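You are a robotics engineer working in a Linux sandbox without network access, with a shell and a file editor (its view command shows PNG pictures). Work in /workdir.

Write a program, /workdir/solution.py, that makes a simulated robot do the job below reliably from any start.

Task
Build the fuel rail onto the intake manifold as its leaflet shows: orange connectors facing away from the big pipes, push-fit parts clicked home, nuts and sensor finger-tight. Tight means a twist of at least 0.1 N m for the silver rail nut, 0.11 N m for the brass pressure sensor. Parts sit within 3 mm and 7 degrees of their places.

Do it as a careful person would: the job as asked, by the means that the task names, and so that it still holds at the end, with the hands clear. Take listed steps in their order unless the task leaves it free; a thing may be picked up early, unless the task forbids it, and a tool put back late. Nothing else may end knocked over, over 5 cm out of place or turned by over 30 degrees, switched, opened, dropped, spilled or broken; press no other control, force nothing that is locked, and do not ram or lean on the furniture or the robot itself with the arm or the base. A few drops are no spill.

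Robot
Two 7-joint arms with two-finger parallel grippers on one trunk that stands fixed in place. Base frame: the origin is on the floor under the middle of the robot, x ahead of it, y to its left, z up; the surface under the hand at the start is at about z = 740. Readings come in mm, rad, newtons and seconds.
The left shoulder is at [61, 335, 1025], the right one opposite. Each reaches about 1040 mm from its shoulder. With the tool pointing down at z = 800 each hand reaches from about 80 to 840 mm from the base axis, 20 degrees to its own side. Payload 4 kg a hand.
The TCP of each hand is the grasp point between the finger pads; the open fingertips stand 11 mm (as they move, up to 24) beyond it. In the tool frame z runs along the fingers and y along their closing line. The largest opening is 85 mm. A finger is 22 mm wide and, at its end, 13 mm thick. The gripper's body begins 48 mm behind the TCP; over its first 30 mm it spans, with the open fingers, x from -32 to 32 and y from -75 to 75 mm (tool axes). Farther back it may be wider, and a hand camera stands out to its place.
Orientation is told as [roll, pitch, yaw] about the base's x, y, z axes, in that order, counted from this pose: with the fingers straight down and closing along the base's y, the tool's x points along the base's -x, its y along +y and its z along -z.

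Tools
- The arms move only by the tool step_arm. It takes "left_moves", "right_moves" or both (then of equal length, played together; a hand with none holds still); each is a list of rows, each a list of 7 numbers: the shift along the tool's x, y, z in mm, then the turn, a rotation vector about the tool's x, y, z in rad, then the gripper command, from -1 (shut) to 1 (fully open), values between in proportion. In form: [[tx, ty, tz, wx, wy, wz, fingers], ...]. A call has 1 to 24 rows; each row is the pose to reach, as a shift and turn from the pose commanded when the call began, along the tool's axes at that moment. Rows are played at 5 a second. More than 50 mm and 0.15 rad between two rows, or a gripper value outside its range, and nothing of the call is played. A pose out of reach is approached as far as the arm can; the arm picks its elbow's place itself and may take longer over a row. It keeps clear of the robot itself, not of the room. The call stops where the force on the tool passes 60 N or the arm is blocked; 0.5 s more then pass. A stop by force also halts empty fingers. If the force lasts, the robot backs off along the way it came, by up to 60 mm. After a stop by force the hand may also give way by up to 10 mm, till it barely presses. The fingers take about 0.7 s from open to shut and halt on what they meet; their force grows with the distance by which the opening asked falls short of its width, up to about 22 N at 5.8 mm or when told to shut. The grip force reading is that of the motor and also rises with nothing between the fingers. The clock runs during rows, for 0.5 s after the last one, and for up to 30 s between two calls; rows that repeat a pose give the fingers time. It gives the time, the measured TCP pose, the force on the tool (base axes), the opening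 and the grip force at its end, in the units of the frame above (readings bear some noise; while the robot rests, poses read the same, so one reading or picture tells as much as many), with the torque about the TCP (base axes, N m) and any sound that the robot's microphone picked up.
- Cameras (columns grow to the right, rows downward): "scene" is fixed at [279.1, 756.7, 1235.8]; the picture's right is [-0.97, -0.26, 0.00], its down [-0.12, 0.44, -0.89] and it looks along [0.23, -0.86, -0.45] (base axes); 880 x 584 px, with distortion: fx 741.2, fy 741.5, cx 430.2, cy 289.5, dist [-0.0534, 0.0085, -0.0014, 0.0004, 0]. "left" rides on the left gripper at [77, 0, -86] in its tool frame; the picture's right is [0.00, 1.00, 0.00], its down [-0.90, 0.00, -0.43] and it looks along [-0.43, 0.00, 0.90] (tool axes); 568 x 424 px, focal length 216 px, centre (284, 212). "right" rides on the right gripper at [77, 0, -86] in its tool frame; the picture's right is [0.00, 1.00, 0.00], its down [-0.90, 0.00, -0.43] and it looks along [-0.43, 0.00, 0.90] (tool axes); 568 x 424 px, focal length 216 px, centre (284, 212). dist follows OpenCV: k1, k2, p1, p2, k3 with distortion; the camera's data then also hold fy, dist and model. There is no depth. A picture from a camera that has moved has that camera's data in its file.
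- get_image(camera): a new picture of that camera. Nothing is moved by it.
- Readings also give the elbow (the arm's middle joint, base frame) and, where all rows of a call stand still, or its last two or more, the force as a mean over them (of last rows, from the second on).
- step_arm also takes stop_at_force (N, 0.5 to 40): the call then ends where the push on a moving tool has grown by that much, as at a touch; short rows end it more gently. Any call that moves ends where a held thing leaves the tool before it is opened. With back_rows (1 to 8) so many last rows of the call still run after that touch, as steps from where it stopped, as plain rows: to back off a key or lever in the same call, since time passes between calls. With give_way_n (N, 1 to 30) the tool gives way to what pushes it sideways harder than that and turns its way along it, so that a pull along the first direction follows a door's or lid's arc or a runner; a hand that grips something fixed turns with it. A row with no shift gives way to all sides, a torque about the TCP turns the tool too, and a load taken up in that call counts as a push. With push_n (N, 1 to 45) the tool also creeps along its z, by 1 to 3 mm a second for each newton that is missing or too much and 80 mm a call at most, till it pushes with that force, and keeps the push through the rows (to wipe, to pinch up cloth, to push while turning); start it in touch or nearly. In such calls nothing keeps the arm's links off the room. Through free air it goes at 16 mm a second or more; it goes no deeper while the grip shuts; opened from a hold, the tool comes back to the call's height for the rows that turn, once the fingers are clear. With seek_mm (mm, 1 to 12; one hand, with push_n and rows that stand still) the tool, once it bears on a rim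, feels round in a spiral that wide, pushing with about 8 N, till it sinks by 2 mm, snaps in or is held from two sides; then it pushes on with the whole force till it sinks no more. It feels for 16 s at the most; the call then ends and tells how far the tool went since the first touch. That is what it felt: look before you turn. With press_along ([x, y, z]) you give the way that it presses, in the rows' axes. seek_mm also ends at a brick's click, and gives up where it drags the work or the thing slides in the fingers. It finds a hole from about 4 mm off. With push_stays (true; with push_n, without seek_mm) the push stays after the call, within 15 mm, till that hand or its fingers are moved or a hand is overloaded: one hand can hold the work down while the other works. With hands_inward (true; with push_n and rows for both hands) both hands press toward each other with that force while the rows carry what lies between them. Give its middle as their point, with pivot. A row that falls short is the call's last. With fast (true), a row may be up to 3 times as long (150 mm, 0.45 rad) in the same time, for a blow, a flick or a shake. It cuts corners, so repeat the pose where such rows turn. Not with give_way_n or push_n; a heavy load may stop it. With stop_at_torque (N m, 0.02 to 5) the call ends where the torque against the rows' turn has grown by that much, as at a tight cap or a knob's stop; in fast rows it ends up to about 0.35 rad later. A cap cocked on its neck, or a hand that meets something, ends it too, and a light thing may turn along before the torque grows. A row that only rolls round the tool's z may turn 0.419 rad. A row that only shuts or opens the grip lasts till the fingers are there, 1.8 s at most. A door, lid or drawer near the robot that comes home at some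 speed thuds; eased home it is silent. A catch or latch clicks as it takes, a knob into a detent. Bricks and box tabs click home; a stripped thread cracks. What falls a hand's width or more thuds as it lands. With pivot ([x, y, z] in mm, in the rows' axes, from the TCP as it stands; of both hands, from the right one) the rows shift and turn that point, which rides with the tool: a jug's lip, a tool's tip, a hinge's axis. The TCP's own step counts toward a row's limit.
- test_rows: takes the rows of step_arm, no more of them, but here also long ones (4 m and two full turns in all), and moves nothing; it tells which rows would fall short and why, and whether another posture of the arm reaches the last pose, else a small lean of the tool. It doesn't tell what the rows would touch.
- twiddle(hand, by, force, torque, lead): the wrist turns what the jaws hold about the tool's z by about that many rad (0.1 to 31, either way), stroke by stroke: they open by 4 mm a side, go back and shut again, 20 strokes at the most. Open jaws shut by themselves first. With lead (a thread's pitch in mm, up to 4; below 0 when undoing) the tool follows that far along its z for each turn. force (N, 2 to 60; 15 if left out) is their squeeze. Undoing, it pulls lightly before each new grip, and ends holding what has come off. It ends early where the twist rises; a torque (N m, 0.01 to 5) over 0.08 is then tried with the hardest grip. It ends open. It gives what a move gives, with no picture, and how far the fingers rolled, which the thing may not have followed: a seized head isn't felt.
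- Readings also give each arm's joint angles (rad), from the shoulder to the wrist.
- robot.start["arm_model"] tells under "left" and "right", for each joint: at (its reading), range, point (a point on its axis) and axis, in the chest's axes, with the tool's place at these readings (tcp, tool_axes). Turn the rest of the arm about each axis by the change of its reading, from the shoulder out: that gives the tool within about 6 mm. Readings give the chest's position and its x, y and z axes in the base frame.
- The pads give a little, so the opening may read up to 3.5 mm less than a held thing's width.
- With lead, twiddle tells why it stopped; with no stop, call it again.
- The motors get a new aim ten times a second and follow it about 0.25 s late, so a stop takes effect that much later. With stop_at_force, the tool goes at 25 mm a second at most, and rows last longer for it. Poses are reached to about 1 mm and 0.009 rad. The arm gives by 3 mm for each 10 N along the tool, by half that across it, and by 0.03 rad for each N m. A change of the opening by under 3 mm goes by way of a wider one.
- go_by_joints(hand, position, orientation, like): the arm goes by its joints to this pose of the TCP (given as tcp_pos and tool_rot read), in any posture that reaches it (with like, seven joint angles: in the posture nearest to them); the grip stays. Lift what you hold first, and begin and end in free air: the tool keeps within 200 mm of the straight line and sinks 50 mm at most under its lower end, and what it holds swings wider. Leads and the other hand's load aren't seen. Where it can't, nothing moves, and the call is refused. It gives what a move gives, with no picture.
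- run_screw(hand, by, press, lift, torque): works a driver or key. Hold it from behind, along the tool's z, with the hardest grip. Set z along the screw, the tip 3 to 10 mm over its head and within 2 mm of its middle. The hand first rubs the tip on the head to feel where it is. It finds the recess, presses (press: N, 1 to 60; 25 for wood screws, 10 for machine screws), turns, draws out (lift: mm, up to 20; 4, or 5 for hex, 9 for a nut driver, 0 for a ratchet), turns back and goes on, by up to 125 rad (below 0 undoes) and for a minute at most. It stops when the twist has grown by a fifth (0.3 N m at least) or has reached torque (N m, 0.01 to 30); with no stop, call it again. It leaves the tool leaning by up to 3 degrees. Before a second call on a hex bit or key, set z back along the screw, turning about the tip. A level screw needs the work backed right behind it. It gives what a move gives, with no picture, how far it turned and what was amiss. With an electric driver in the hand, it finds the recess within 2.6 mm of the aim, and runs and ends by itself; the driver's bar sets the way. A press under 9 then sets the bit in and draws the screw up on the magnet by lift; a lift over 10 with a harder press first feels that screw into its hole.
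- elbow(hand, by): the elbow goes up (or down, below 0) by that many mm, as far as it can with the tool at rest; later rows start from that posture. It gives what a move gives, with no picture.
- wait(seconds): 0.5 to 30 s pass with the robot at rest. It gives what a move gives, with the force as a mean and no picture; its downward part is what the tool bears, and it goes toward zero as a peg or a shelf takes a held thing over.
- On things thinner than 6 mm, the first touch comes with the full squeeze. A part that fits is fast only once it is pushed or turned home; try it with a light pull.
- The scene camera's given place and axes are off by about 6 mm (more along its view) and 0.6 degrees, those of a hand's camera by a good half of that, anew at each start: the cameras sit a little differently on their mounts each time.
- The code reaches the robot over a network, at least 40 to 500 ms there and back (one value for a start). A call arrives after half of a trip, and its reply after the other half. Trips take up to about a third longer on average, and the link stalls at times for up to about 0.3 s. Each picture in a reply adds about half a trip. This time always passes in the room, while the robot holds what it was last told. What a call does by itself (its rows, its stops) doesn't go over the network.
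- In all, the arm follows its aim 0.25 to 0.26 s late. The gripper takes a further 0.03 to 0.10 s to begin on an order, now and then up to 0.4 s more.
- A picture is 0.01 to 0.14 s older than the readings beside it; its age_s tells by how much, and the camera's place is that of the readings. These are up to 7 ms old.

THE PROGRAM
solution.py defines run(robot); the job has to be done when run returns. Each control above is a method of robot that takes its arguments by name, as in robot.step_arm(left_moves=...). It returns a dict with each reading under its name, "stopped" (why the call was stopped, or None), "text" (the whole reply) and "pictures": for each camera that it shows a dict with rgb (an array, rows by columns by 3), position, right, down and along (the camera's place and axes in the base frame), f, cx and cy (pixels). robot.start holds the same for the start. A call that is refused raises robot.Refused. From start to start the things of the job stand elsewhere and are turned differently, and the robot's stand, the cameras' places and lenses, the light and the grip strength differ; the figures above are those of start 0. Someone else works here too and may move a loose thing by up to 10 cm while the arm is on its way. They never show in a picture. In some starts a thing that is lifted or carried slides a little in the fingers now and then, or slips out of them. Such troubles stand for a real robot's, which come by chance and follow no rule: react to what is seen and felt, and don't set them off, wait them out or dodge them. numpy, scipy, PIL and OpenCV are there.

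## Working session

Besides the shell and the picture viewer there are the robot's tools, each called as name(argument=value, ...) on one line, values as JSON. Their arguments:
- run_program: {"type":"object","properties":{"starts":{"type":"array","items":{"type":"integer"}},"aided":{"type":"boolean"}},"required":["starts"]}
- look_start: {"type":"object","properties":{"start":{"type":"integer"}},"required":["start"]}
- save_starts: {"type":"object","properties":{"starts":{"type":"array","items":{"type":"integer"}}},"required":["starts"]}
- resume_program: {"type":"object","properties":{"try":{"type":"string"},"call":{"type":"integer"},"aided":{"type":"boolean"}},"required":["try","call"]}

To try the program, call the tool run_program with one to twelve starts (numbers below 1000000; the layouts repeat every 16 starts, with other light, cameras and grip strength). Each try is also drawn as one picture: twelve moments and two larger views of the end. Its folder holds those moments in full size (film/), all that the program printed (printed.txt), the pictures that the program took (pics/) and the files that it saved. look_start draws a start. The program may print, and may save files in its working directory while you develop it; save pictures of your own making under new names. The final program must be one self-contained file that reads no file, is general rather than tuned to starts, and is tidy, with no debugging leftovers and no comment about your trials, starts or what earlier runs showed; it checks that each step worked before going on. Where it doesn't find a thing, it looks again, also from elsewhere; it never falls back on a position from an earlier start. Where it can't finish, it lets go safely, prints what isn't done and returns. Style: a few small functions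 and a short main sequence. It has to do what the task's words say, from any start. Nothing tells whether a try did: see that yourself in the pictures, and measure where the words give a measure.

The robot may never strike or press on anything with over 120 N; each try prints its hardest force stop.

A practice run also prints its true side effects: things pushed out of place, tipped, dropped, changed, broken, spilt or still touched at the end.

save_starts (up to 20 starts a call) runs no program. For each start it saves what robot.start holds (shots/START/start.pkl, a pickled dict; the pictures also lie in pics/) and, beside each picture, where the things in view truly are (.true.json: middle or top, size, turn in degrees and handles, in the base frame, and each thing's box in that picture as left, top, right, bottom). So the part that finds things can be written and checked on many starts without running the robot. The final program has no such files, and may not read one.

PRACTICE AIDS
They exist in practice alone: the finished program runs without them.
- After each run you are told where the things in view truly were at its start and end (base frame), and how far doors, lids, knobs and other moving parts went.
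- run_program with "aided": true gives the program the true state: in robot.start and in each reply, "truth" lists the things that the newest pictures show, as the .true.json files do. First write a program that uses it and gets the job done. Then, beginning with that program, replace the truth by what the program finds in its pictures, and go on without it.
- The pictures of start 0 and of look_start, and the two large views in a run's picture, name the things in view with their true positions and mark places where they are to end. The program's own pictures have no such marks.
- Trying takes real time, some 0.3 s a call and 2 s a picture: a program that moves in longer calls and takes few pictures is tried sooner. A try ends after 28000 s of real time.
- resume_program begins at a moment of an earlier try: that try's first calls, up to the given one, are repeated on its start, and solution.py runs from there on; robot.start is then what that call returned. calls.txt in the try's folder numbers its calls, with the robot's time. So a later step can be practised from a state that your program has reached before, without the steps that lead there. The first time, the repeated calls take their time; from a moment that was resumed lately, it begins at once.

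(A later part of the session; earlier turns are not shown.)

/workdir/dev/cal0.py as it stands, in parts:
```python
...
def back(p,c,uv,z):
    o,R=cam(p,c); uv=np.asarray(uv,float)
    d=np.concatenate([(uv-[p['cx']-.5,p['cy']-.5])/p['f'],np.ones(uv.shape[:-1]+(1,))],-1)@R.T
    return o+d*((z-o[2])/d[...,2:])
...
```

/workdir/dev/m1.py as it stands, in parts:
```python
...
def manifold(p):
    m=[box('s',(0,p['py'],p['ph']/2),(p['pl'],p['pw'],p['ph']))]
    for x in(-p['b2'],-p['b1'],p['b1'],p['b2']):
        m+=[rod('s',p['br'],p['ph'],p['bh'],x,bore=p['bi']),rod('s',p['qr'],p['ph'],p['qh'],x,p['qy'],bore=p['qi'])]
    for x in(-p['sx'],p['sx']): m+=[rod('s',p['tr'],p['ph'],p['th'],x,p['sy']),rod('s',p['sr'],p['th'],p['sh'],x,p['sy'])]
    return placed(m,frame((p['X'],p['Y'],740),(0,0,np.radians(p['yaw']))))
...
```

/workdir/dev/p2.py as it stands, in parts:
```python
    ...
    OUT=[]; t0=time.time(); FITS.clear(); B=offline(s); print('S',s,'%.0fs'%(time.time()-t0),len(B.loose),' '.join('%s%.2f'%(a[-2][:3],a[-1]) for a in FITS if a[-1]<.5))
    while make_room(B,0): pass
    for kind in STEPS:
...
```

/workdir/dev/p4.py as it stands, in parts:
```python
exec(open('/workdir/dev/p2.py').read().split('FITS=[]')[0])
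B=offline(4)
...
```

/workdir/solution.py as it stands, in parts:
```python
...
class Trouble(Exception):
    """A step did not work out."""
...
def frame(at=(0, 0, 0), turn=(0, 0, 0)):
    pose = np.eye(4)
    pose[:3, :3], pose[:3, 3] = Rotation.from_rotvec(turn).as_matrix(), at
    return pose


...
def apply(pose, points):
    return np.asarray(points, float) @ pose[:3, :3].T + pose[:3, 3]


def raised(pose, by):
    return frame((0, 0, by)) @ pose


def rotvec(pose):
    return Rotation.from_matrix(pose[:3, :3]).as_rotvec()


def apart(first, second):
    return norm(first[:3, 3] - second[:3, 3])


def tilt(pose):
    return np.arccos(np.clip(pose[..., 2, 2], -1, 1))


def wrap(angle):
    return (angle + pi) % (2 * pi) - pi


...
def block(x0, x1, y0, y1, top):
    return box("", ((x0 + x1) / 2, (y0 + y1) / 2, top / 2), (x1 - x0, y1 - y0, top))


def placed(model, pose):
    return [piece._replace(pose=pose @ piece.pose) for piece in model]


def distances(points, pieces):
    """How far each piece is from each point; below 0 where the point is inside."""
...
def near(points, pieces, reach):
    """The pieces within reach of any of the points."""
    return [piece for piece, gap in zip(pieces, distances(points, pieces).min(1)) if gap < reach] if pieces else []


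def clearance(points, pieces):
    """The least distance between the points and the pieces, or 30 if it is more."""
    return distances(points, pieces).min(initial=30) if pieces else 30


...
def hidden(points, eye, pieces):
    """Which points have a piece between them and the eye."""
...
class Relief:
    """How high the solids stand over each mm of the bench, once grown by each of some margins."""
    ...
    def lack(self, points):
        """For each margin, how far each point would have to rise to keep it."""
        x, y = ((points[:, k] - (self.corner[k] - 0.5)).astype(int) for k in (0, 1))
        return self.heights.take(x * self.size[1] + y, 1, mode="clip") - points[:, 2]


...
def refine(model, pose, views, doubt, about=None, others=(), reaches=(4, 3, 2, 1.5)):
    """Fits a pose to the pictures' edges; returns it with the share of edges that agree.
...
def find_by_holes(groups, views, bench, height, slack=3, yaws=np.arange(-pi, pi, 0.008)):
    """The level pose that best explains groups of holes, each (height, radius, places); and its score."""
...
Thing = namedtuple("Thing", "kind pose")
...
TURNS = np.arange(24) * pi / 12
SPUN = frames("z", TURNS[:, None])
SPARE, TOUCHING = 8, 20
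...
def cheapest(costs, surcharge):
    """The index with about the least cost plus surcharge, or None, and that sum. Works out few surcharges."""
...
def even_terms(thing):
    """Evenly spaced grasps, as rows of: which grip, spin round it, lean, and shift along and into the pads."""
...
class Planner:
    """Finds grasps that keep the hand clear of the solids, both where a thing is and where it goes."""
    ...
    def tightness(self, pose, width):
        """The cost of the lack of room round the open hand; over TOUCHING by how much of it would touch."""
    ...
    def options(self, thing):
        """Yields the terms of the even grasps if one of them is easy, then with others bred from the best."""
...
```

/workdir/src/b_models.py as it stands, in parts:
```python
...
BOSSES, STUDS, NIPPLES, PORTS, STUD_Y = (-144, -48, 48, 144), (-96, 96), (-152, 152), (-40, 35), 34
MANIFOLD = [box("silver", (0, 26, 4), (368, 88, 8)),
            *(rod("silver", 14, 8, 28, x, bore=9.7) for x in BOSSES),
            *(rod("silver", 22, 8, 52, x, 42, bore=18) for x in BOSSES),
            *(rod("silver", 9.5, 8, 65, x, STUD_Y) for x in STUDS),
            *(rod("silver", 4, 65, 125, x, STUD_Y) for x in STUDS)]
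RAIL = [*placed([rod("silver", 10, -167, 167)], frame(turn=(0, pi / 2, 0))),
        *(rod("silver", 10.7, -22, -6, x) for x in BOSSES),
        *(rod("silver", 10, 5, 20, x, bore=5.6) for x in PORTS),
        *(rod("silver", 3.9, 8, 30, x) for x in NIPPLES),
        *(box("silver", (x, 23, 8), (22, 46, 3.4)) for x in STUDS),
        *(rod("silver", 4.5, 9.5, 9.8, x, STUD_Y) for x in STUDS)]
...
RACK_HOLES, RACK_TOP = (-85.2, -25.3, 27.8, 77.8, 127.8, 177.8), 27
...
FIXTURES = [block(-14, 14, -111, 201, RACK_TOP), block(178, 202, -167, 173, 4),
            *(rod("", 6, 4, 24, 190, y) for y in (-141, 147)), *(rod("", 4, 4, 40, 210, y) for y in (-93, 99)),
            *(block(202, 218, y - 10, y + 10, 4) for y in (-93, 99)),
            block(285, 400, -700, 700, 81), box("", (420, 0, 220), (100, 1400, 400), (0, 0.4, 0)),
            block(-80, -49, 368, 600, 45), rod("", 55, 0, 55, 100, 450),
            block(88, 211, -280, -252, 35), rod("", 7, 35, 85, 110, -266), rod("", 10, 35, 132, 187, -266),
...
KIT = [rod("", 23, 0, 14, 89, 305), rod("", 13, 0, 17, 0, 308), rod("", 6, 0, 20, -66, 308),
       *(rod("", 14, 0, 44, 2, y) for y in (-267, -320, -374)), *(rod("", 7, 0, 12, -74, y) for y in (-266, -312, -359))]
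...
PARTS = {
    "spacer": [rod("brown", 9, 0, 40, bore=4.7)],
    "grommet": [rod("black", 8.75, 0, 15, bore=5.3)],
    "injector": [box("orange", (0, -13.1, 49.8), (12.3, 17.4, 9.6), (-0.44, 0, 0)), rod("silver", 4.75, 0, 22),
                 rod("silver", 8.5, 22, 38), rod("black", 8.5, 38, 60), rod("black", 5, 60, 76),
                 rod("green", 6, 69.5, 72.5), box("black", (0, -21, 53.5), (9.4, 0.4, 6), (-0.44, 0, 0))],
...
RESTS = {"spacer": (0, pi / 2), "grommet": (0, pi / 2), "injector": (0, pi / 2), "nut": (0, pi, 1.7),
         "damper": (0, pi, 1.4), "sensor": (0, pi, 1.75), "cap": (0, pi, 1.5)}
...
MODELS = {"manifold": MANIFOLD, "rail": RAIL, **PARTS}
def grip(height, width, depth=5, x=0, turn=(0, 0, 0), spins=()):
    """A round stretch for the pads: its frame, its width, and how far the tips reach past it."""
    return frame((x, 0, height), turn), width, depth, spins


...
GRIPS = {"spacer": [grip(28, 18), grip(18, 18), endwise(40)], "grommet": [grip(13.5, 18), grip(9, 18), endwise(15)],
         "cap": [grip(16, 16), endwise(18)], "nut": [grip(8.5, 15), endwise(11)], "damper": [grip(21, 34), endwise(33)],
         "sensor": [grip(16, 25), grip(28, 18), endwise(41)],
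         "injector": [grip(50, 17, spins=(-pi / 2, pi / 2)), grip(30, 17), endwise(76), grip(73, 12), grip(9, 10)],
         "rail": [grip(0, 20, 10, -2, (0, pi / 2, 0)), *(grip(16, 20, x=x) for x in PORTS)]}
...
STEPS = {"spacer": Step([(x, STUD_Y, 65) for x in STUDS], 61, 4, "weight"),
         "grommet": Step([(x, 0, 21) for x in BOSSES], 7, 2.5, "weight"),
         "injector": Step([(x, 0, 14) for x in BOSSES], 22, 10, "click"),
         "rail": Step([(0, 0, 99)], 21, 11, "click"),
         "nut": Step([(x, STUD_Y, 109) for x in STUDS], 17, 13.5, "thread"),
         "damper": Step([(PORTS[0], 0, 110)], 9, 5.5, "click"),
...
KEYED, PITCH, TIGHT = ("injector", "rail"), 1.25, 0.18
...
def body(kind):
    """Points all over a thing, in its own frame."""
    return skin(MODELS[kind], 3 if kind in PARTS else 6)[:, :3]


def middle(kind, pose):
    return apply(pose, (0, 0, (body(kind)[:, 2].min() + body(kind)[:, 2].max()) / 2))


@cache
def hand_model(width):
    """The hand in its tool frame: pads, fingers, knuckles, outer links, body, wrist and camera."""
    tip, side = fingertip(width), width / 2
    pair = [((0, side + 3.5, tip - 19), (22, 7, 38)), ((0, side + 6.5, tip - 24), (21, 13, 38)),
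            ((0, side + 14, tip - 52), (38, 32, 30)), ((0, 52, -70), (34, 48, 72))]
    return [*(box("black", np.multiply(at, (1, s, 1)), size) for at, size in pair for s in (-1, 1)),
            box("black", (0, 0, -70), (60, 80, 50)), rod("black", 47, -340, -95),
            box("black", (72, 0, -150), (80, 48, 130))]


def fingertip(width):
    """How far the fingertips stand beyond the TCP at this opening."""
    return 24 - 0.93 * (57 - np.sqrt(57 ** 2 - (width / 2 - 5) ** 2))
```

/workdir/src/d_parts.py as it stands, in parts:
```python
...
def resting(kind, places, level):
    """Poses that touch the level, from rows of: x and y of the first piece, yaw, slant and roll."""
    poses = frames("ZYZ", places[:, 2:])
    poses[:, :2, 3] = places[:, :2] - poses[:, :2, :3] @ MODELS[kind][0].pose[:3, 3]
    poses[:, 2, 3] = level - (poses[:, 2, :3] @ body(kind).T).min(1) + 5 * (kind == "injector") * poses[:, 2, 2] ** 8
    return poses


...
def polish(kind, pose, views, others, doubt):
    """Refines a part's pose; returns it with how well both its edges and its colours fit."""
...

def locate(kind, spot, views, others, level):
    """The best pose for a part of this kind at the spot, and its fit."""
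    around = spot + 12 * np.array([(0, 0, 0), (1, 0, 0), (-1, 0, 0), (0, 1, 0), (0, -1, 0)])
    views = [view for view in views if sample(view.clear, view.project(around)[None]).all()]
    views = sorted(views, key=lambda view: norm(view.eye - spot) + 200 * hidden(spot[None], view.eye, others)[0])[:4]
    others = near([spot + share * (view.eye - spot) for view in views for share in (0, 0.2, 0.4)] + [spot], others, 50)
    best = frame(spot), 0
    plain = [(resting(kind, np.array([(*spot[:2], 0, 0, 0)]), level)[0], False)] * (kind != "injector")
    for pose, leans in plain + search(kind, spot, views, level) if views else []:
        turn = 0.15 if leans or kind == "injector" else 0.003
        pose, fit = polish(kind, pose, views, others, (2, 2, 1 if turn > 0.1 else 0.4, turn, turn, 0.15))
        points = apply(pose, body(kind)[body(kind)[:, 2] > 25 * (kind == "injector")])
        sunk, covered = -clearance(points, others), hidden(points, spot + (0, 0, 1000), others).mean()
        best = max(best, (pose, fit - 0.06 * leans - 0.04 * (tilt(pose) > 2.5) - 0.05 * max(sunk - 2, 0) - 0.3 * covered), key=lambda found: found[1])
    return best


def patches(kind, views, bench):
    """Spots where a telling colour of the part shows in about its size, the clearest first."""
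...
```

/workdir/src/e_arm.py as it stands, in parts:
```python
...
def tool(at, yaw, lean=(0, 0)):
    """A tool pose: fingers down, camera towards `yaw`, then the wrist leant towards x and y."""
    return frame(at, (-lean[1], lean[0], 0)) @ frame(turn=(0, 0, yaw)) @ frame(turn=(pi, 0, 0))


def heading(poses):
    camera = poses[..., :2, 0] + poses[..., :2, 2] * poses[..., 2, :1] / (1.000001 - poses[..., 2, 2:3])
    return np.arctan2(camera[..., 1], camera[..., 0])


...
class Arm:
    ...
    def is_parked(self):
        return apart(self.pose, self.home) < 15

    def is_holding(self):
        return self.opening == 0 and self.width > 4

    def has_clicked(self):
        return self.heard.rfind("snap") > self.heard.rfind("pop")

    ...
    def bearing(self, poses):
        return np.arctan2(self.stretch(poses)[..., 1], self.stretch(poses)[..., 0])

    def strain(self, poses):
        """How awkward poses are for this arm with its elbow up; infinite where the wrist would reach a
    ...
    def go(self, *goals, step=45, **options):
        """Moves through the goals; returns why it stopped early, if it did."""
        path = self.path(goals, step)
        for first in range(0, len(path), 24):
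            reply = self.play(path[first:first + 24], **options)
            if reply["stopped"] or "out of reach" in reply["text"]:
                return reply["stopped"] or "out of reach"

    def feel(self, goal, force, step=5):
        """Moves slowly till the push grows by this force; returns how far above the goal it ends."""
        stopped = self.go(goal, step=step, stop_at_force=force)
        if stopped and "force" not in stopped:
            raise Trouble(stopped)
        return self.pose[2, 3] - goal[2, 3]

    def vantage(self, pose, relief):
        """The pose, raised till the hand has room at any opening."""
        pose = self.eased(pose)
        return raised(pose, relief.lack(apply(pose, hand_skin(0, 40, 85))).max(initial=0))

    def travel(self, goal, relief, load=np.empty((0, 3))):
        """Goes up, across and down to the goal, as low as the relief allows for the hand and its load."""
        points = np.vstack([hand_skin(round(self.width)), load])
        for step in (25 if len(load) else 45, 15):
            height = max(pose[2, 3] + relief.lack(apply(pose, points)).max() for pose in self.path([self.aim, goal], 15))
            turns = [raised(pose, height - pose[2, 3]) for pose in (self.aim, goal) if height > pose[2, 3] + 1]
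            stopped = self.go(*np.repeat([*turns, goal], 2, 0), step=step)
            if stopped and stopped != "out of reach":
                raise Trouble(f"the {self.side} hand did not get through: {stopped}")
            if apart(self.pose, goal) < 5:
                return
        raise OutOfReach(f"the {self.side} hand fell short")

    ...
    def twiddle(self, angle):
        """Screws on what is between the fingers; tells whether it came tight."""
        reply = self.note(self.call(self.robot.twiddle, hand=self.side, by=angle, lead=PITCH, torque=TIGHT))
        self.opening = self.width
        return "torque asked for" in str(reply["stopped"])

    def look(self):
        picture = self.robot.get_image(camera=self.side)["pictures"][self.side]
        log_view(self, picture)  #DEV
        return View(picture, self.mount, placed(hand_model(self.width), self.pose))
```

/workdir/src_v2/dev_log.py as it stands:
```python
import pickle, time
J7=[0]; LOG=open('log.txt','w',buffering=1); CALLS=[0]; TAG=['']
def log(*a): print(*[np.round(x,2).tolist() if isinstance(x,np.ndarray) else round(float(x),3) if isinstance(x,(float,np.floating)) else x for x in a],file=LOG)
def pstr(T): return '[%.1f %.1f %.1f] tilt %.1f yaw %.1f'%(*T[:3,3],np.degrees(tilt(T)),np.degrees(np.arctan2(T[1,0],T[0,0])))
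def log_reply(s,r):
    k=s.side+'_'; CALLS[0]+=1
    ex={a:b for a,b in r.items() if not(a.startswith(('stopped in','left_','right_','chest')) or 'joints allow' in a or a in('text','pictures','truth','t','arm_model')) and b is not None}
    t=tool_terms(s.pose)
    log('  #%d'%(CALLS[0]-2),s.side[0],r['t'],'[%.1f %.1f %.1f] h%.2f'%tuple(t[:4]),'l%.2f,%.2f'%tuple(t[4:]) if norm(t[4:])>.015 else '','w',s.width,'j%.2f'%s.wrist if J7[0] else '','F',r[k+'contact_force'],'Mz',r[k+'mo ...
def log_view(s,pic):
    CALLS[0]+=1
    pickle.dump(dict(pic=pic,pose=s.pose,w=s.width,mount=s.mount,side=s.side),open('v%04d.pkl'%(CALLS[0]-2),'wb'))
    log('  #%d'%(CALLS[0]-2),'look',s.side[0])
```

```bash
cd /workdir && sed -i 's/if apart(self.pose, goal) < 5:/if apart(self.pose, goal) < 6:/' src/e_arm.py && cat > src/g_bench.py <<'E'
# ---------------------------------------------------------------- what lies where

RACK_VIEWS = [((-30, 45, 170), 0), ((0, 130, 150), -pi / 2), ((0, -40, 150), pi / 2), ((50, 45, 170), 0, (-0.4, 0)),
              ((-45, 45, 140), 0, (0.55, 0))]
SURVEY = {"left": [(-105, 60), (30, 60), (170, 80), (150, 250), (20, 250), (-105, 240)],
          "right": [(-105, -90), (30, -90), (170, -80), (130, -240), (20, -240), (-105, -240)]}


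def pieces_of(things):
    return [piece for kind, pose in things for piece in placed(MODELS[kind], pose)]


def is_sure(kind, fit):
    """Whether a likeness is good enough; black and silver are common, so such things need more."""
    return fit > (0.4 if kind in ("grommet", "nut", "rail") else 0.3)


class Bench:
    """Keeps track of the things by looking at them with the two hands."""

    def __init__(self, robot):
        self.arms = [Arm(robot, "left"), Arm(robot, "right")]
        self.pose, self.manifold, self.loose, self.fitted, self.snags = frame((420, 50, 740)), None, [], [], []
        self.reliefs = {}

    @property
    def level(self):
        return self.pose[2, 3]

    def assembly(self):
        return MANIFOLD + pieces_of(self.fitted)

    def missing(self, kind):
        """The seats for this kind that are still empty."""
        return [frame(place) for place in STEPS[kind].seats
                if all(thing.kind != kind or norm(thing.pose[:3, 3] - place) > 5 for thing in self.fitted)]

    def is_by_seat(self, thing):
        """Whether a loose thing is stuck on its way to a seat."""
        offsets = [(inv(self.manifold @ seat) @ thing.pose)[:3, 3] for seat in self.missing(thing.kind)]
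        return any(norm(offset[:2]) < 8 and offset[2] > -4 for offset in offsets)

    def but(self, *things):
        """The loose things other than these."""
        return [other for other in self.loose if all(other is not thing for thing in things)]

    def solids(self, *without):
        """The things and the fixtures. Till the manifold is found, a block stands for it."""
        if self.manifold is None:
            return placed([*FIXTURES, block(0, 285, -260, 260, 105)], self.pose)
        return placed(FIXTURES, self.pose) + placed(self.assembly(), self.manifold) + pieces_of(self.but(*without))

    def obstacles(self, *without):
        """The solids, the neighbours' kit where no part lies in its place, and what the fingers have met."""
        points = np.vstack([apply(pose, body(kind)) for kind, pose in self.loose] + [np.zeros(3)])
        kit = [piece for piece in placed(KIT, self.pose) if clearance(points, [piece]) > -3]
        return self.solids(*without) + kit + self.snags

    def relief(self):
        """What the hands keep over on their way: all that is known, and room for unseen small parts."""
        solids = self.obstacles()
        key = np.array([piece.pose for piece in solids]).tobytes()
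        if key not in self.reliefs:
            self.reliefs = {key: Relief(solids, self.level + 40, [13])}
        return self.reliefs[key]

    def travel(self, arm, goal, *load):
        """Parks the other arm, then takes this one to the goal."""
        for other in self.arms:
            if other is not arm and not other.is_parked():
                other.travel(other.home, self.relief())
        arm.travel(goal, self.relief(), *load)

    def set_fingers(self, arm, opening):
        """Changes the empty hand's opening, high enough to touch nothing."""
        if opening != arm.opening and apart(free := arm.vantage(arm.aim, self.relief()), arm.aim) > 5:
            arm.go(free, step=25)
        arm.grip(opening)

    def look_from(self, arm, poses):
        """Pictures from the poses, each raised till the hand has room, or from as near as the arm gets."""
        views = []
        for pose in poses:
            with suppress(OutOfReach):
                self.travel(arm, arm.vantage(pose, self.relief()))
            views.append(arm.look())
        return views

    def calibrate(self):
        """Finds the rack, and measures on it the bench's pose and how each camera sits."""
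        views, holes = [], [(RACK_TOP, 5.5, [(0, y) for y in RACK_HOLES])]
        for spot in ((370, 100), (440, 220), (440, -20), (300, 100)):
            views += self.look_from(self.arms[0], [tool((*spot, 1000), 0)])
            found, score = find_by_holes(holes, views, self.pose, 0, 5, np.arange(-0.5, 0.5, 0.008))
            if score > 0.6:
                break
        else:
            raise Trouble("the rack was not found")
        self.pose = found
        for arm in self.arms:
            views = self.look_from(arm, [self.pose @ tool(*terms) for terms in RACK_VIEWS])
            arm.mount, self.pose = calibrate(views, self.pose)
            log("CALIBRATED", arm.mount[:3, 3], pstr(self.pose))  #DEV

    def survey(self, offset=0):
        """Looks over the whole bench and finds anew all that is not fitted yet."""
        views = []
        for arm in sorted(self.arms, key=Arm.is_parked):
            self.set_fingers(arm, 85)
            spots = np.add(SURVEY[arm.side], offset)
            views += self.look_from(arm, [self.pose @ tool((*spot, 165), 0) for spot in spots])
        self.find_manifold(views)
        self.loose = list(filter(self.is_by_seat, self.loose))
        if self.wanted("rail"):
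            self.find_rail(views)
        for kind in ("injector", "damper", "sensor", "spacer", "cap", "grommet", "nut"):
            if self.wanted(kind):
                self.find_parts(kind, views)
        log("SURVEY", pstr(self.manifold), *(f"\n   {k} {pstr(p)}" for k, p in self.loose))  #DEV

    def wanted(self, kind):
        """How many of this kind are neither fitted nor found."""
        return len(self.missing(kind)) - sum(thing.kind == kind for thing in self.loose)

    def fit_manifold(self, pose, views, others=()):
        return refine(self.assembly(), pose, views, np.array([2, 2, 0.2, 0.001, 0.001, 0.02]), others=others)

    def follow_manifold(self, views, others):
        """Takes up the little that the manifold has slid; `others` may hide it in part."""
        pose, agreement = self.fit_manifold(self.manifold, views, others)
        log("  manifold", (inv(self.manifold) @ pose)[:3, 3], 1000 * rotvec(inv(self.manifold) @ pose)[2], agreement)  #DEV
        if agreement < 0.35:
            raise Trouble("the manifold is not where it was")
        self.manifold = pose

    def find_manifold(self, views):
        pose, _ = find_by_holes([(52, 18, [(x, 42) for x in BOSSES])], views, self.pose, 0)
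        poses = [pose, pose @ frame((0, 84, 0), (0, 0, pi))] + [self.manifold] * (self.manifold is not None)
        pose, agreement = fittest(self.fit_manifold(pose, views) for pose in poses)
        log("manifold agreement", agreement)  #DEV
        if agreement < 0.45:
            raise Trouble("the manifold was not found")
        self.manifold = pose

    def fit_rail(self, pose, views):
        doubt = np.array([2, 2, 1, 0.03, 0.005, 0.02])
        return refine(RAIL, pose, views, doubt, others=placed(self.assembly(), self.manifold))

    def find_rail(self, views):
        holes = [(20, 5.6, [(x, 0) for x in PORTS]), (9.7, 4.5, [(x, STUD_Y) for x in STUDS])]
        pose, fit = fittest(self.fit_rail(find_by_holes(holes, views, self.pose, z)[0], views) for z in (22, 34))
        log("rail agreement", fit)  #DEV
        if is_sure("rail", fit):
            self.loose.append(Thing("rail", pose))

    def locate(self, kind, spot, views, others):
        """The best pose and fit for a part at the spot, on the bench or on a ledge of what is under it."""
        tops = [top for top in (8, RACK_TOP) if clearance([*spot[:2], self.level + top - 1], others) < 0]
        pose, fit = fittest(locate(kind, spot, views, others, self.level + top) for top in [0] + tops[-1:])
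        return pose, fit - 0.15 * (clearance(middle(kind, pose), placed(KIT, self.pose)) < 0)

    def find_parts(self, kind, views):
        """Adds the best likenesses of this kind to the loose things, as many as are still wanted."""
        found, solids = [], self.solids()
        for spot in patches(kind, views, self.pose):
            taken = [piece for pose, fit in found if fit > 0.4 for piece in placed(PARTS[kind][:1], pose)]
            is_free = clearance(spot, solids) > (-6 if kind == "injector" else 1) and clearance(spot, taken) > 5
            if is_free and spot[0] > self.pose[0, 3] - 165:
                found.append(self.locate(kind, spot, views, solids))
            if sum(is_sure(kind, fit - 0.12) for _, fit in found) >= self.wanted(kind) or len(found) > 25:
                break
        for pose, fit in sorted(found, key=lambda found: -found[1]):
            gaps = [norm(middle(kind, pose) - middle(*other)) for other in self.loose if other.kind == kind]
            if is_sure(kind, fit) and self.wanted(kind) and min(gaps, default=99) > 10:
                self.loose.append(Thing(kind, pose))
                log("  found", kind, fit)  #DEV

    def close_views(self, arm, spot, yaw):
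        """Three pictures of the spot from near by, with the camera on a side that sees it."""
        def trio(index):
            above = tool((*spot[:2], max(spot[2] + 55, self.level + 80)), yaws[index])
            return [arm.vantage(above @ frame(shift), relief) for shift in ((0, -60, 0), (0, 60, 0), (30, 0, 0))]

        def drawback(index):
            return sum(2 * hidden(spot[None], apply(pose, CAMERA), solids)[0] + (pose[2, 3] - spot[2]) / 150 - 0.35
                       for pose in trio(index))

        yaws, relief = yaw + TURNS[::3], self.relief()
        solids = [piece for piece in near(spot, self.solids(), 150) if clearance(spot, [piece]) > 4]
        twists = abs(wrap(yaws - arm.bearing(tool(spot, 0))))
        return self.look_from(arm, trio(cheapest(0.3 * abs(wrap(yaws - yaw)) + 9 * (twists > 2.6), drawback)[0]))

    def recognise(self, thing, views):
        """The thing's pose and fit in these views; it is sought afresh unless it is where it was."""
        kind, others = thing.kind, self.solids(thing)
        if kind == "rail":
            return self.fit_rail(thing.pose, views)
        spot = apply(thing.pose, PARTS[kind][0].pose[:3, 3])
        turn = 0.003 if kind != "injector" and abs(thing.pose[2, 2]) > 0.999 else 0.1
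        pose, fit = polish(kind, thing.pose, views, near(spot, others, 100), (2, 2, 1, turn, turn, 0.2))
        if fit > 0.6 or self.is_by_seat(thing):
            return pose, fit
        return fittest([(pose, fit - 0.01), self.locate(kind, spot, views, others)])

    def examine(self, thing, arm, yaw):
        """Looks closely at a loose thing and its neighbours; returns the thing as it truly lies."""
        spot = middle(*thing)
        views = self.close_views(arm, spot, yaw)
        pose, fit = self.recognise(thing, views)
        log("EXAMINE", thing.kind, pstr(thing.pose), "->", pstr(pose), fit)  #DEV
        self.loose = self.but(thing)
        if not is_sure(thing.kind, fit):
            raise Trouble(f"no {thing.kind} lies where one was seen")
        self.loose.append(Thing(thing.kind, pose))
        for index, other in enumerate(self.loose[:-1]):
            if other.kind != "rail" and clearance(spot, pieces_of([other])) < 30:
                pose, fit = self.recognise(other, views)
                self.loose[index] = Thing(other.kind, pose) if fit > 0.4 else other
                log("  neighbour", other.kind, pstr(other.pose), "->", pstr(pose), fit)  #DEV
        return self.loose[-1]

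    def inspect(self, arm, kind, seat):
        """Looks for a thing on its seat, from more sides unless it is plainly there. Adds it to the loose
        things as it is found, and tells whether it sits as it should."""
        def sight(views, heights):
            self.follow_manifold(views, pieces_of([thing]))
            poses, others = (raised(self.manifold @ seat, height) for height in heights), self.solids(thing)
            pose, fit = fittest(self.fit_rail(pose, views) if kind == "rail" else
                                polish(kind, pose, views, others, (0.4, 0.4, 2, 0.03, 0.03, 0.2)) for pose in poses)
            off = inv(self.manifold @ seat) @ pose
            log("CHECK", kind, len(views), pstr(off), fit, arm.heard)  #DEV
            slant = norm(rotvec(off)) if kind in KEYED else tilt(off)
            return pose, fit > 0.25 and norm(off[:3, 3]) < 2.5 and slant < 0.09

        thing = Thing(kind, self.manifold @ seat)
        self.loose.append(thing)
        pose, sits = sight([arm.look()], [0])
        if not sits:
            views = self.close_views(arm, middle(*thing), heading(arm.pose))
            pose, sits = sight(views, range(0, STEPS[kind].entry + 3, 3))
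        self.loose[-1] = Thing(kind, pose)
        return sits


E
python3 - <<'E'
def sub(p,a,b):
    s=open(p).read(); assert s.count(a)==1,(p,a,s.count(a)); open(p,'w').write(s.replace(a,b))
sub('/workdir/src/b_models.py','''@cache
def hand_model''','''CAMERA = (77, 0, -86)


@cache
def hand_model''')
sub('/workdir/src/d_parts.py','''        best = max(best, (pose, fit - 0.06 * leans - 0.04 * (tilt(pose) > 2.5) - 0.05 * max(sunk - 2, 0) - 0.3 * covered), key=lambda found: found[1])
    return best
''','''        fit -= 0.06 * leans + 0.04 * (tilt(pose) > 2.5) + 0.05 * max(sunk - 2, 0) + 0.3 * covered
        found.append((pose, fit))
    return fittest(found)
''')
sub('/workdir/src/d_parts.py','    best = frame(spot), 0\n','    found = [(frame(spot), 0)]\n')
sub('/workdir/src/d_parts.py','def locate(kind','''def fittest(found):
    """Of pairs of a pose and its fit, the best."""
    return max(found, key=lambda pair: pair[1])


def locate(kind''')
E
cat > src/h_job.py <<'E'
# ---------------------------------------------------------------- routes

def stopovers(bench, thing):
    """Groups of poses for putting a thing down on the way: upright ones first, then lying ones."""
    kind, solids = thing.kind, bench.obstacles(thing)
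    if kind == "rail":
        poses = [frame(-pull * bench.pose[:3, 0]) @ thing.pose for pull in (45, 35, 25, 15)]
        return [[pose] for pose in poses if clearance(apply(pose, body(kind)), solids) > 1.5]
    spots, places = apply(bench.pose, list(product((-85, -65), range(-190, 220, 20), [5]))), []
    merit = distances(spots, solids).min(0).clip(None, 60) - abs(spots[:, 1]) / 20
    for _ in range(3):
        places.append(spots[merit.argmax(), :2])
        merit[norm(spots[:, :2] - places[-1], axis=1) < 90] = -np.inf
    rolls = (0, pi) if kind == "injector" else TURNS
    groups = [[(*place, yaw, 0, 0) for yaw in TURNS] for place in places if kind != "injector"]
    groups += [[(*place, yaw, RESTS[kind][-1], roll) for roll in rolls]
               for place in places for yaw in pi / 4 * np.array([2, 6, 3, 5])]
    groups = [resting(kind, np.array(group), bench.level) for group in groups]
    groups = [group for group in groups if clearance(apply(group[0], body(kind)), solids) > 8]
    holes = [bench.pose @ frame((0, y, RACK_TOP - 10)) for y in RACK_HOLES if kind == "injector"]
    rack = [hole @ turn for hole in holes if clearance(apply(hole, (0, 0, 55)), solids) > 15 for turn in SPUN[::2]]
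    return [rack] + groups if rack else groups


def route(bench, thing):
    """The moves that bring a thing to a seat by the fewest stopovers, or None."""
    def moves(thing, terms, count):
        if count == 1:
            last = planner.move(thing, terms[terms[:, 0] == 0] if thing.kind in KEYED else terms, seats)
            return last and [last]
        for group in groups:
            if (count == 2 or tilt(group[0]) > 0.1) and (move := planner.move(thing, terms, group)):
                there = Thing(thing.kind, move.goal)
                if rest := moves(there, even_terms(there), count - 1):
                    return [move] + rest

    turns = SPUN[:1] if thing.kind in KEYED else SPUN
    seats = [bench.manifold @ seat @ turn for seat in bench.missing(thing.kind) for turn in turns]
    planner, groups = Planner(bench.arms, bench.obstacles(thing), bench.level), stopovers(bench, thing)
    routes = []
    for found in filter(None, (moves(thing, terms, count) for terms in planner.options(thing) for count in (1, 2, 3))):
        routes.append(found)
        if found[0].tightness < 0.5:
            break
    return min(routes, key=lambda found: found[0].tightness + 0.3 * len(found), default=None)


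def aside(bench, thing):
    """A move that takes a thing to a stopover, or None."""
    planner = Planner(bench.arms, bench.obstacles(thing), bench.level)
    groups = [group for group in stopovers(bench, thing) if apart(group[0], thing.pose) > 50]
    moves = (planner.move(thing, terms, group) for terms in planner.options(thing) for group in groups)
    return next(filter(None, moves), None)


def difficulty(bench, thing, solids):
    planner = Planner(bench.arms, solids, bench.level)
    return planner.difficulty(thing, next(planner.options(thing)))


def blockers(bench, thing):
    """The loose parts without which the thing would be much easier to take, the nearest first."""
    def gap(other):
        return distances(apply(thing.pose, body(thing.kind)), pieces_of([other])).min()

    close = sorted((other for other in bench.but(thing) if other.kind in PARTS and gap(other) < 60), key=gap)
    aim = difficulty(bench, thing, bench.obstacles(thing)) - 0.7
    if not close or difficulty(bench, thing, bench.obstacles(thing, *close)) > aim:
        return []
    return [other for other in close if difficulty(bench, thing, bench.obstacles(thing, other)) < aim] or close


# ---------------------------------------------------------------- handling

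# Rounds of small sideways offsets at which a thing is tried in its hole.
NUDGES = [[(0, 0)] * 2 + [(r * np.cos(a), r * np.sin(a)) for a in np.arange(count) * 2 * pi / count + r]
          for r, count in ((0.9, 4), (1.7, 7), (2.6, 9))]


def take(bench, thing, move):
    """Picks the thing up; returns its pose in the tool's frame."""
    arm, at = move.arm, thing.pose @ move.hold
    log("TAKE", thing.kind, arm.side, move.width, "lean", np.degrees(pi - tilt(at)), np.degrees(pi - tilt(move.goal @ move.hold)), "T", move.tightness, pstr(move.goal))  #DEV
    bench.set_fingers(arm, min(move.width + SPARE, 85))
    bench.travel(arm, raised(at, 45))
    arm.feel(raised(at, 8), 4)
    if arm.feel(at, 4, 2) > 2.5:
        bench.snags += placed(hand_model(arm.width)[:2], raised(arm.pose, -25))
        raise Trouble(f"the fingers met something beside the {thing.kind}")
    arm.grip(0)
    if not move.width - 5 < arm.width < move.width + 2.5:
        raise Trouble(f"the fingers did not shut on the {thing.kind}")
    held = inv(move.hold)
    held[[0, 2], 3] += (inv(arm.pose) @ at)[[0, 2], 3]
    if arm.feel(raised(arm.aim, 30), 15) < -8:
        raise Trouble(f"the {thing.kind} is stuck")
    bench.loose, bench.snags = bench.but(thing), []
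    return held


def carry(bench, arm, kind, held, pose):
    """Brings the held thing to the pose and looks at it; returns how it sits in the fingers by then."""
    width = arm.width
    bench.travel(arm, pose @ inv(held), apply(held, body(kind)))
    if arm.width < max(width - 5, 4):
        raise Trouble(f"the {kind} slipped out")
    view = arm.look()
    about = frame(apply(arm.pose, (0, 0, 18)), rotvec(arm.pose))
    doubt = np.array([1, 1, 1, 0.03, 0.02, 0.02] if kind == "rail" else [0.5, 0.1, 4, 0.005, 0.08, 0.005])
    seen, agreement = refine(MODELS[kind], arm.pose @ held, [view], doubt, about, view.hand[:8], (6, 4, 2, 1.5))
    change = inv(about) @ seen @ inv(arm.pose @ held) @ about
    log("  inhand", change[:3, 3], np.degrees(rotvec(change)), agreement)  #DEV
    is_in_full_view = kind in KEYED and held[2, 2] < -0.9
    has_slid = norm(change[:3, 3]) > 2 or norm(rotvec(change)) > 0.08
    return inv(arm.pose) @ seen if (is_in_full_view or has_slid) and agreement > 0.35 else held, view


def enter(bench, arm, kind, held, pose, entry, inside):
    """Brings the held thing to `entry` above the pose and lowers it, pecking round until it gets below
    `inside`. Returns the tool's pose for where it went in."""
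    is_seat = bench.is_by_seat(Thing(kind, pose))
    for nudges in NUDGES:
        held, view = carry(bench, arm, kind, held, raised(pose, entry + 8))
        if is_seat:
            seat = inv(bench.manifold) @ pose
            bench.follow_manifold([view], view.hand[:8] + placed(MODELS[kind], arm.pose @ held))
            pose = bench.manifold @ seat
        height = entry
        for nudge in nudges:
            goal = frame((*nudge, 0)) @ pose @ inv(held)
            arm.go(raised(goal, height + 2))
            height = arm.feel(raised(goal, -1), 3, 1.5 if entry < 30 else 2.5) - 1
            log("  peck", np.array(nudge), height, (arm.pose @ held - pose)[:2, 3])  #DEV
            if height < inside:
                return goal
            arm.go(raised(arm.aim, 3))
    raise Trouble(f"the {kind} found no way in")


def let_go(arm, width):
    arm.grip(min(width + SPARE, 85))
    arm.feel(arm.aim @ BACK, 10)


def put_down(bench, kind, held, move):
    """Puts the held thing down; an injector in the rack then drops to the bottom of its hole."""
    entry = Relief(bench.obstacles(), bench.level, [1]).lack(apply(move.goal, body(kind))).max(initial=2)
    enter(bench, move.arm, kind, held, move.goal, entry, 6)
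    let_go(move.arm, move.width)
    drop = move.goal[2, 3] - bench.level - RACK_TOP + 22 if kind == "injector" and 8 < entry < 15 else 0
    bench.loose.append(Thing(kind, raised(move.goal, -drop)))


def press(bench, arm, spot):
    """Pushes on a spot with the shut fingertips, harder each time, till something clicks."""
    ends = np.array([tool(spot + (0, 0, fingertip(0)), yaw) for yaw in heading(arm.pose) + TURNS[::2]])
    planner = Planner([arm], [piece for piece in bench.obstacles() if clearance(spot, [piece]) > 4], bench.level)
    best, _ = cheapest(arm.strain(ends) + 0.3 * abs(wrap(TURNS[::2])), lambda k: planner.tightness(ends[k], 0))
    bench.set_fingers(arm, 0)
    bench.travel(arm, raised(ends[best or 0], 30))
    for force in (18, 28, 40):
        if not arm.has_clicked():
            height = arm.feel(raised(ends[best or 0], -20), force, 2) - 20
            log("  press", height, arm.heard)  #DEV
    arm.go(raised(ends[best or 0], 30))


def screw(arm, kind, pose, height):
    """Turns the part, which stands this high over its seat, by its flats; tells whether it came tight."""
    spot, width, depth, _ = GRIPS[kind][0]
    at = tool(apply(pose @ spot, (0, 0, fingertip(width) - depth)), arm.bearing(arm.pose))
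    arm.grip(width + SPARE)
    if tilt(arm.pose) < pi - 0.1:
        arm.go(raised(arm.aim, 25), raised(at, height + 25))
    for stint in range(4):
        arm.feel(raised(at, max(height - stint * 4 * PITCH, 3)), 5)
        if arm.twiddle(4 * 2 * pi):
            log("  tight at", arm.pose[2, 3] - at[2, 3])  #DEV
            return True
    return False


def install(bench, kind, held, move):
    """Fits the held thing to its seat and checks that it is there and fast."""
    arm, (_, entry, inside, fastening), seat = move.arm, STEPS[kind], inv(bench.manifold) @ move.goal
    arm.heard = ""
    goal = enter(bench, arm, kind, held, move.goal, entry, inside)
    is_fast = fastening != "thread" or screw(arm, kind, bench.manifold @ seat, arm.pose[2, 3] - goal[2, 3])
    for force in (8, 12):
        if fastening == "click" and not arm.has_clicked():
            height = arm.feel(raised(goal, -6), force, 1.5) - 6
            log("  push", height)  #DEV
    let_go(arm, move.width)
    if fastening == "click" and not arm.has_clicked():
        bench.loose.append(Thing(kind, bench.manifold @ seat))
        press(bench, arm, apply(bench.manifold @ seat, (0, 0, 10 if kind == "rail" else body(kind)[:, 2].max())))
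        bench.loose.pop()
        is_fast = arm.has_clicked()
    if not (bench.inspect(arm, kind, seat) and is_fast):
        raise Trouble(f"the {kind} is not home")
    bench.loose.pop()
    bench.fitted.append(Thing(kind, seat))


def set_aside(bench, thing):
    """Moves a thing to a stopover; tells whether there was a way."""
    move = aside(bench, thing)
    if move:
        thing = bench.examine(thing, move.arm, heading(thing.pose @ move.hold))
        move = aside(bench, thing)
    if move:
        log("ASIDE", thing.kind)  #DEV
        put_down(bench, thing.kind, take(bench, thing, move), move)
    return bool(move)


# ---------------------------------------------------------------- the job

def make_room(bench):
    """Sets aside a part that would be hard to get at once the rail is on; tells whether there was one."""
    built = pieces_of((kind, bench.manifold @ frame(place))
                      for kind in ("spacer", "injector", "rail") for place in STEPS[kind].seats)
    for thing in bench.loose:
        if thing.kind not in ("spacer", "grommet", "rail") and near(middle(*thing), built, 130):
            later = difficulty(bench, thing, bench.obstacles(*bench.loose) + built)
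            if later > 1.2 and later > difficulty(bench, thing, bench.obstacles(thing)) + 0.7:
                return set_aside(bench, thing)
    return False


def advance(bench, kind):
    """Makes the next move towards fitting a part of this kind; tells whether any is still missing."""
    things = [thing for thing in reversed(bench.loose) if thing.kind == kind]
    if not things:
        raise Trouble(f"no {kind} is in sight")
    plans = ((thing, route(bench, thing)) for thing in sorted(things, key=lambda thing: tilt(thing.pose) > 0.3))
    thing, moves = next((plan for plan in plans if plan[1]), (things[0], None))
    if moves:
        thing = bench.examine(thing, moves[0].arm, heading(thing.pose @ moves[0].hold))
        moves = route(bench, thing)
    if (not moves or moves[0].tightness > 0.5) and any(set_aside(bench, other) for other in blockers(bench, thing)):
        return True
    if not moves:
        bench.snags = []
        raise Trouble(f"there is no way to move the {kind}")
    held = take(bench, thing, moves[0])
    try:
        (install if len(moves) == 1 else put_down)(bench, kind, held, moves[0])
    except Trouble:
        if moves[0].arm.is_holding():
            moves[0].arm.feel(raised(moves[0].arm.aim, 30), 25)
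            put_down(bench, kind, held, moves[0]._replace(goal=thing.pose))
        raise
    return bool(bench.missing(kind))


def free_hands(bench):
    """Lowers what a hand still holds till it touches, lets go and draws back."""
    for arm in bench.arms:
        if arm.is_holding():
            arm.go(raised(arm.aim, bench.level - arm.pose[2, 3]), step=5, stop_at_force=3)
        if not arm.is_parked():
            arm.grip(min(arm.width + SPARE, 85))
            arm.go(arm.aim @ BACK, step=5, stop_at_force=10)


def repeat(bench, step, *arguments):
    """Repeats a step while it has more to do, looking the bench over again after each setback."""
    setbacks, is_in_doubt = 0, False
    for _ in range(40):
        try:
            if is_in_doubt:
                free_hands(bench)
                bench.survey(25 * (-1) ** setbacks)
            is_in_doubt = False
            if not step(bench, *arguments):
                return
        except Trouble as trouble:
            setbacks, is_in_doubt = setbacks + 1, True
            log("TROUBLE", trouble)  #DEV
            if setbacks > 5:
                raise
    raise Trouble("the work made no headway")


def run(robot):
    bench = Bench(robot)
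    try:
        bench.calibrate()
        repeat(bench, Bench.survey)
        repeat(bench, make_room)
        for kind in STEPS:
            repeat(bench, advance, kind)
    except Trouble as trouble:
        print(f"Stopped: {trouble}. Not fitted:", ", ".join(kind for kind in STEPS for _ in bench.missing(kind)))
        with suppress(Trouble):
            free_hands(bench)
    for arm in bench.arms:
        with suppress(Trouble):
            bench.travel(arm, arm.home)
E
python3 - <<'E'
p='/workdir/src/dev_log.py'; s=open(p).read()
s=s.replace("""'j%.2f'%s.wrist if J7[0] else '','F',r[k+'contact_force'],'Mz',r[k+'moment'][2],ex or '')""","""'F',r[k+'contact_force'],*(('M',r[k+'moment']) if J7[0] else ('Mz',r[k+'moment'][2])),ex or '')
    print(CALLS[0]-2,s.sign,*s.pose[:3].ravel().round(3),*r[k+'joint angles'],*r[k+'elbow'],file=JOINTS)""")
s=s.replace("CALLS=[0];","JOINTS=open('joints.txt','w',buffering=1); CALLS=[0];")
open(p,'w').write(s)
p='/workdir/dev/p2.py'; s=open(p).read()
s=s.replace("make_room(B,0)","make_room(B)")
open(p,'w').write(s)
E
./mk.sh && python3 -m pyflakes solution.py 2>&1 | head; (bash dev/par.sh p2.py > /tmp/p2.out 2>&1 &)
```

```text
python3.13: No module named pyflakes
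```

```bash
cd /workdir && python3 - <<'E'
def sub(p,a,b):
    s=open(p).read(); assert s.count(a)==1,(p,a,s.count(a)); open(p,'w').write(s.replace(a,b))
sub('src/h_job.py','''    drop = move.goal[2, 3] - bench.level - RACK_TOP + 22 if kind == "injector" and 8 < entry < 15 else 0
    bench.loose.append(Thing(kind, raised(move.goal, -drop)))
''','''    thing = Thing(kind, move.goal.copy())
    if kind == "injector" and tilt(thing.pose) < 0.1 and not bench.is_by_seat(thing):
        thing.pose[2, 3] = bench.level + RACK_TOP - 22
    bench.loose.append(thing)
''')
E
cat > dev/x_rail.py <<'E'

_install=install
def install(bench,kind,held,move):
    if kind!='rail': return _install(bench,kind,held,move)
    arm=move.arm; seat=inv(bench.manifold)@move.goal; J7[0]=1
    T=[(0,0,0)]*4+[(1.2,0,0),(-1.2,0,0),(0,1.2,0),(0,-1.2,0),(0,0,.012),(0,0,-.012),(0,2,0),(2,0,0)]
    for n,(x,y,a) in enumerate(T):
        held,view=carry(bench,arm,kind,held,raised(bench.manifold@seat,29))
        bench.follow_manifold([view],view.hand[:8]+placed(RAIL,arm.pose@held))
        pose=bench.manifold@seat; goal=pose@frame((x,y,0),(0,0,a))@inv(held)
        arm.go(raised(goal,23))
        for h in (16,7):
            height=arm.feel(raised(goal,h),3,1.5)+h
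            off=inv(pose)@arm.pose@held
            log('TRIAL',n,[x,y,a],'h',height,'studs',(apply(off,[(-96,34,0),(96,34,0)])-[(-96,34,0),(96,34,0)]),arm.heard)
            if height>h+1.2: break
        v=arm.look()
        arm.feel(raised(goal,28),10)
    raise Done()
class Done(Exception): pass
def run(robot):
    bench=Bench(robot)
    bench.calibrate(); repeat(bench,Bench.survey)
    try:
        for kind in ('spacer','rail'): repeat(bench,advance,kind)
    except Done: pass
E
sleep 420; cat /tmp/o1 /tmp/o2
```

```text
S 0 2s 17 
    inj r17 0>3~; inj r17 30>60~; inj l76 18>16~; inj r17 30>60~; inj r17 29>60~; inj l17 45>45~; cap r16 15>15 35s
S 1 1s 17 
    ASIDE injector; inj r76 1>0~; spa r18 15>15; gro l18 36>15; inj l17 15>15; NONE there is no way to move the injector ['[-20.0 212.2 8.0] tilt 89.4 yaw 168.8', '[-47.1 119.7 7.9] tilt 89.3 yaw -117.7', '[-51.9 19.8 8.5] tilt 90.0 yaw -90.0']; dam l34 44>10~; dam r34 35>45; sen l25 15>15; cap l16 29>60 35s
S 2 1s 17 
    gro r18 15>15; inj r76 14>28~; inj r17 30>60~; inj l12 1>2~; inj l17 45>45~; inj r17 44>45~; inj l17 1>3~; inj l17 45>45~; rai l20 30>30; cap l16 5>5 46s
S 3 1s 17 
    spa l18 15>15; gro l18 15>15; inj l12 1>1~; inj l17 30>60~; inj l10 1>1~; inj l17 30>60~; inj l17 44>45~; inj l17 0>2~; inj r17 30>60~; rai l20 15>16 30s
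S 4 1s 16 
    inj r17 31>45~; inj l76 2>0~; inj l76 0>0~; inj l76 0>0~; inj l76 0>0~; inj l76 0>0~; inj l76 0>0~; inj l76 0>0~; inj l76 0>0~; inj l76 0>0~; inj l76 0>0~; inj l76 0>0~; inj l76 0>0~; inj l76 0>0~; inj l76 0>0~; inj l76 0>0~; inj l76 0>0~; inj l76 0>0~; inj l76 0>0~; NONE loop ['[-21.2 0.1 8.6] tilt 90.0 yaw -112.9', '[188.8 295.1 7.4] tilt 89.2 yaw -28.5', '[-78.1 -99.8 8.5] tilt 90.0 yaw 90.0']; rai l20 11>11; NONE no nut is in sight []; NONE there is no way to move the damper ['[-80.6 -199.2 33.4] tilt 180.0 yaw -135.5']; cap l16 3>4~; cap r16 41>45 47s
S 5 1s 17 
    inj l76 13>15~; inj r17 30>60~; inj l17 29>60~; inj l17 0>2~; inj r17 30>60~; inj r17 1>3~; inj r17 30>60~; cap r16 23>23 29s
S 6 1s 17 
    inj r10 0>2~; inj r17 45>45~; inj l76 18>15~; inj r17 45>45~; inj l17 29>60~; inj r76 2>0~; inj r17 45>45~; dam l34 45>55~; dam l34 20>60; cap r16 24>21 33s
S 7 2s 17 
    inj l76 3>0~; inj r17 30>60~; inj r12 4>3~; inj r17 30>60~; inj r17 29>60~; inj r17 1>2~; inj r17 45>45~; cap l16 15>15 36s
S 8 2s 17 
    gro r18 15>15; inj l17 44>45~; inj l76 13>15~; inj l17 45>45~; inj l76 17>15~; inj l17 45>45~; inj r17 1>4~; inj r17 0>0~; inj r17 0>0~; inj r17 0>0~; inj r17 0>0~; inj r17 0>0~; inj r17 0>0~; inj r17 0>0~; inj r17 0>0~; inj r17 0>0~; inj r17 0>0~; inj r17 0>0~; NONE loop ['[-71.9 79.8 8.5] tilt 90.0 yaw -90.0']; rai l20 15>15; nut l15 24>24; dam r34 10>10~; dam r34 20>60 68s
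S 9 1s 17 
    ASIDE injector; inj l17 14>7~; inj r17 30>60~; inj l17 29>60~; inj r12 1>2~; inj r17 30>60~; inj l17 29>60~; dam l34 54>60; cap r16 15>15 28s
S 10 1s 17 
    ASIDE injector; inj l17 5>4~; inj l17 30>60~; inj l17 2>2~; inj l17 30>60~; inj l17 29>60~; inj l17 44>45~; inj l17 15>15; rai l20 15>15; nut r15 15>15; cap r16 15>15 45s
S 11 1s 17 
    inj l17 15>15; inj l17 0>1~; inj l17 45>45~; inj r17 1>3~; inj l17 45>45~; inj r17 1>2~; inj l17 45>45~; rai l20 15>16 26s
S 12 1s 17 
    gro r18 15>15; inj r17 8>11~; inj l17 45>45~; inj r76 14>15~; inj l17 45>45~; NONE there is no way to move the injector ['[102.7 168.2 12.0] tilt 93.1 yaw -116.5', '[-9.4 271.6 7.5] tilt 88.9 yaw 11.3']; cap l16 15>15 60s
S 13 2s 17 
    spa l18 15>15; inj l17 29>60~; inj r17 0>2~; inj l17 30>60~; inj l17 29>60~; inj l17 15>15; inj l17 29>60~; inj r17 15>15; rai l20 0>1; dam r34 15>15; sen r25 10>10~; sen r25 40>60; cap r16 1>1; cap r18 6>7~; cap r16 41>45 47s
S 14 2s 17 
```

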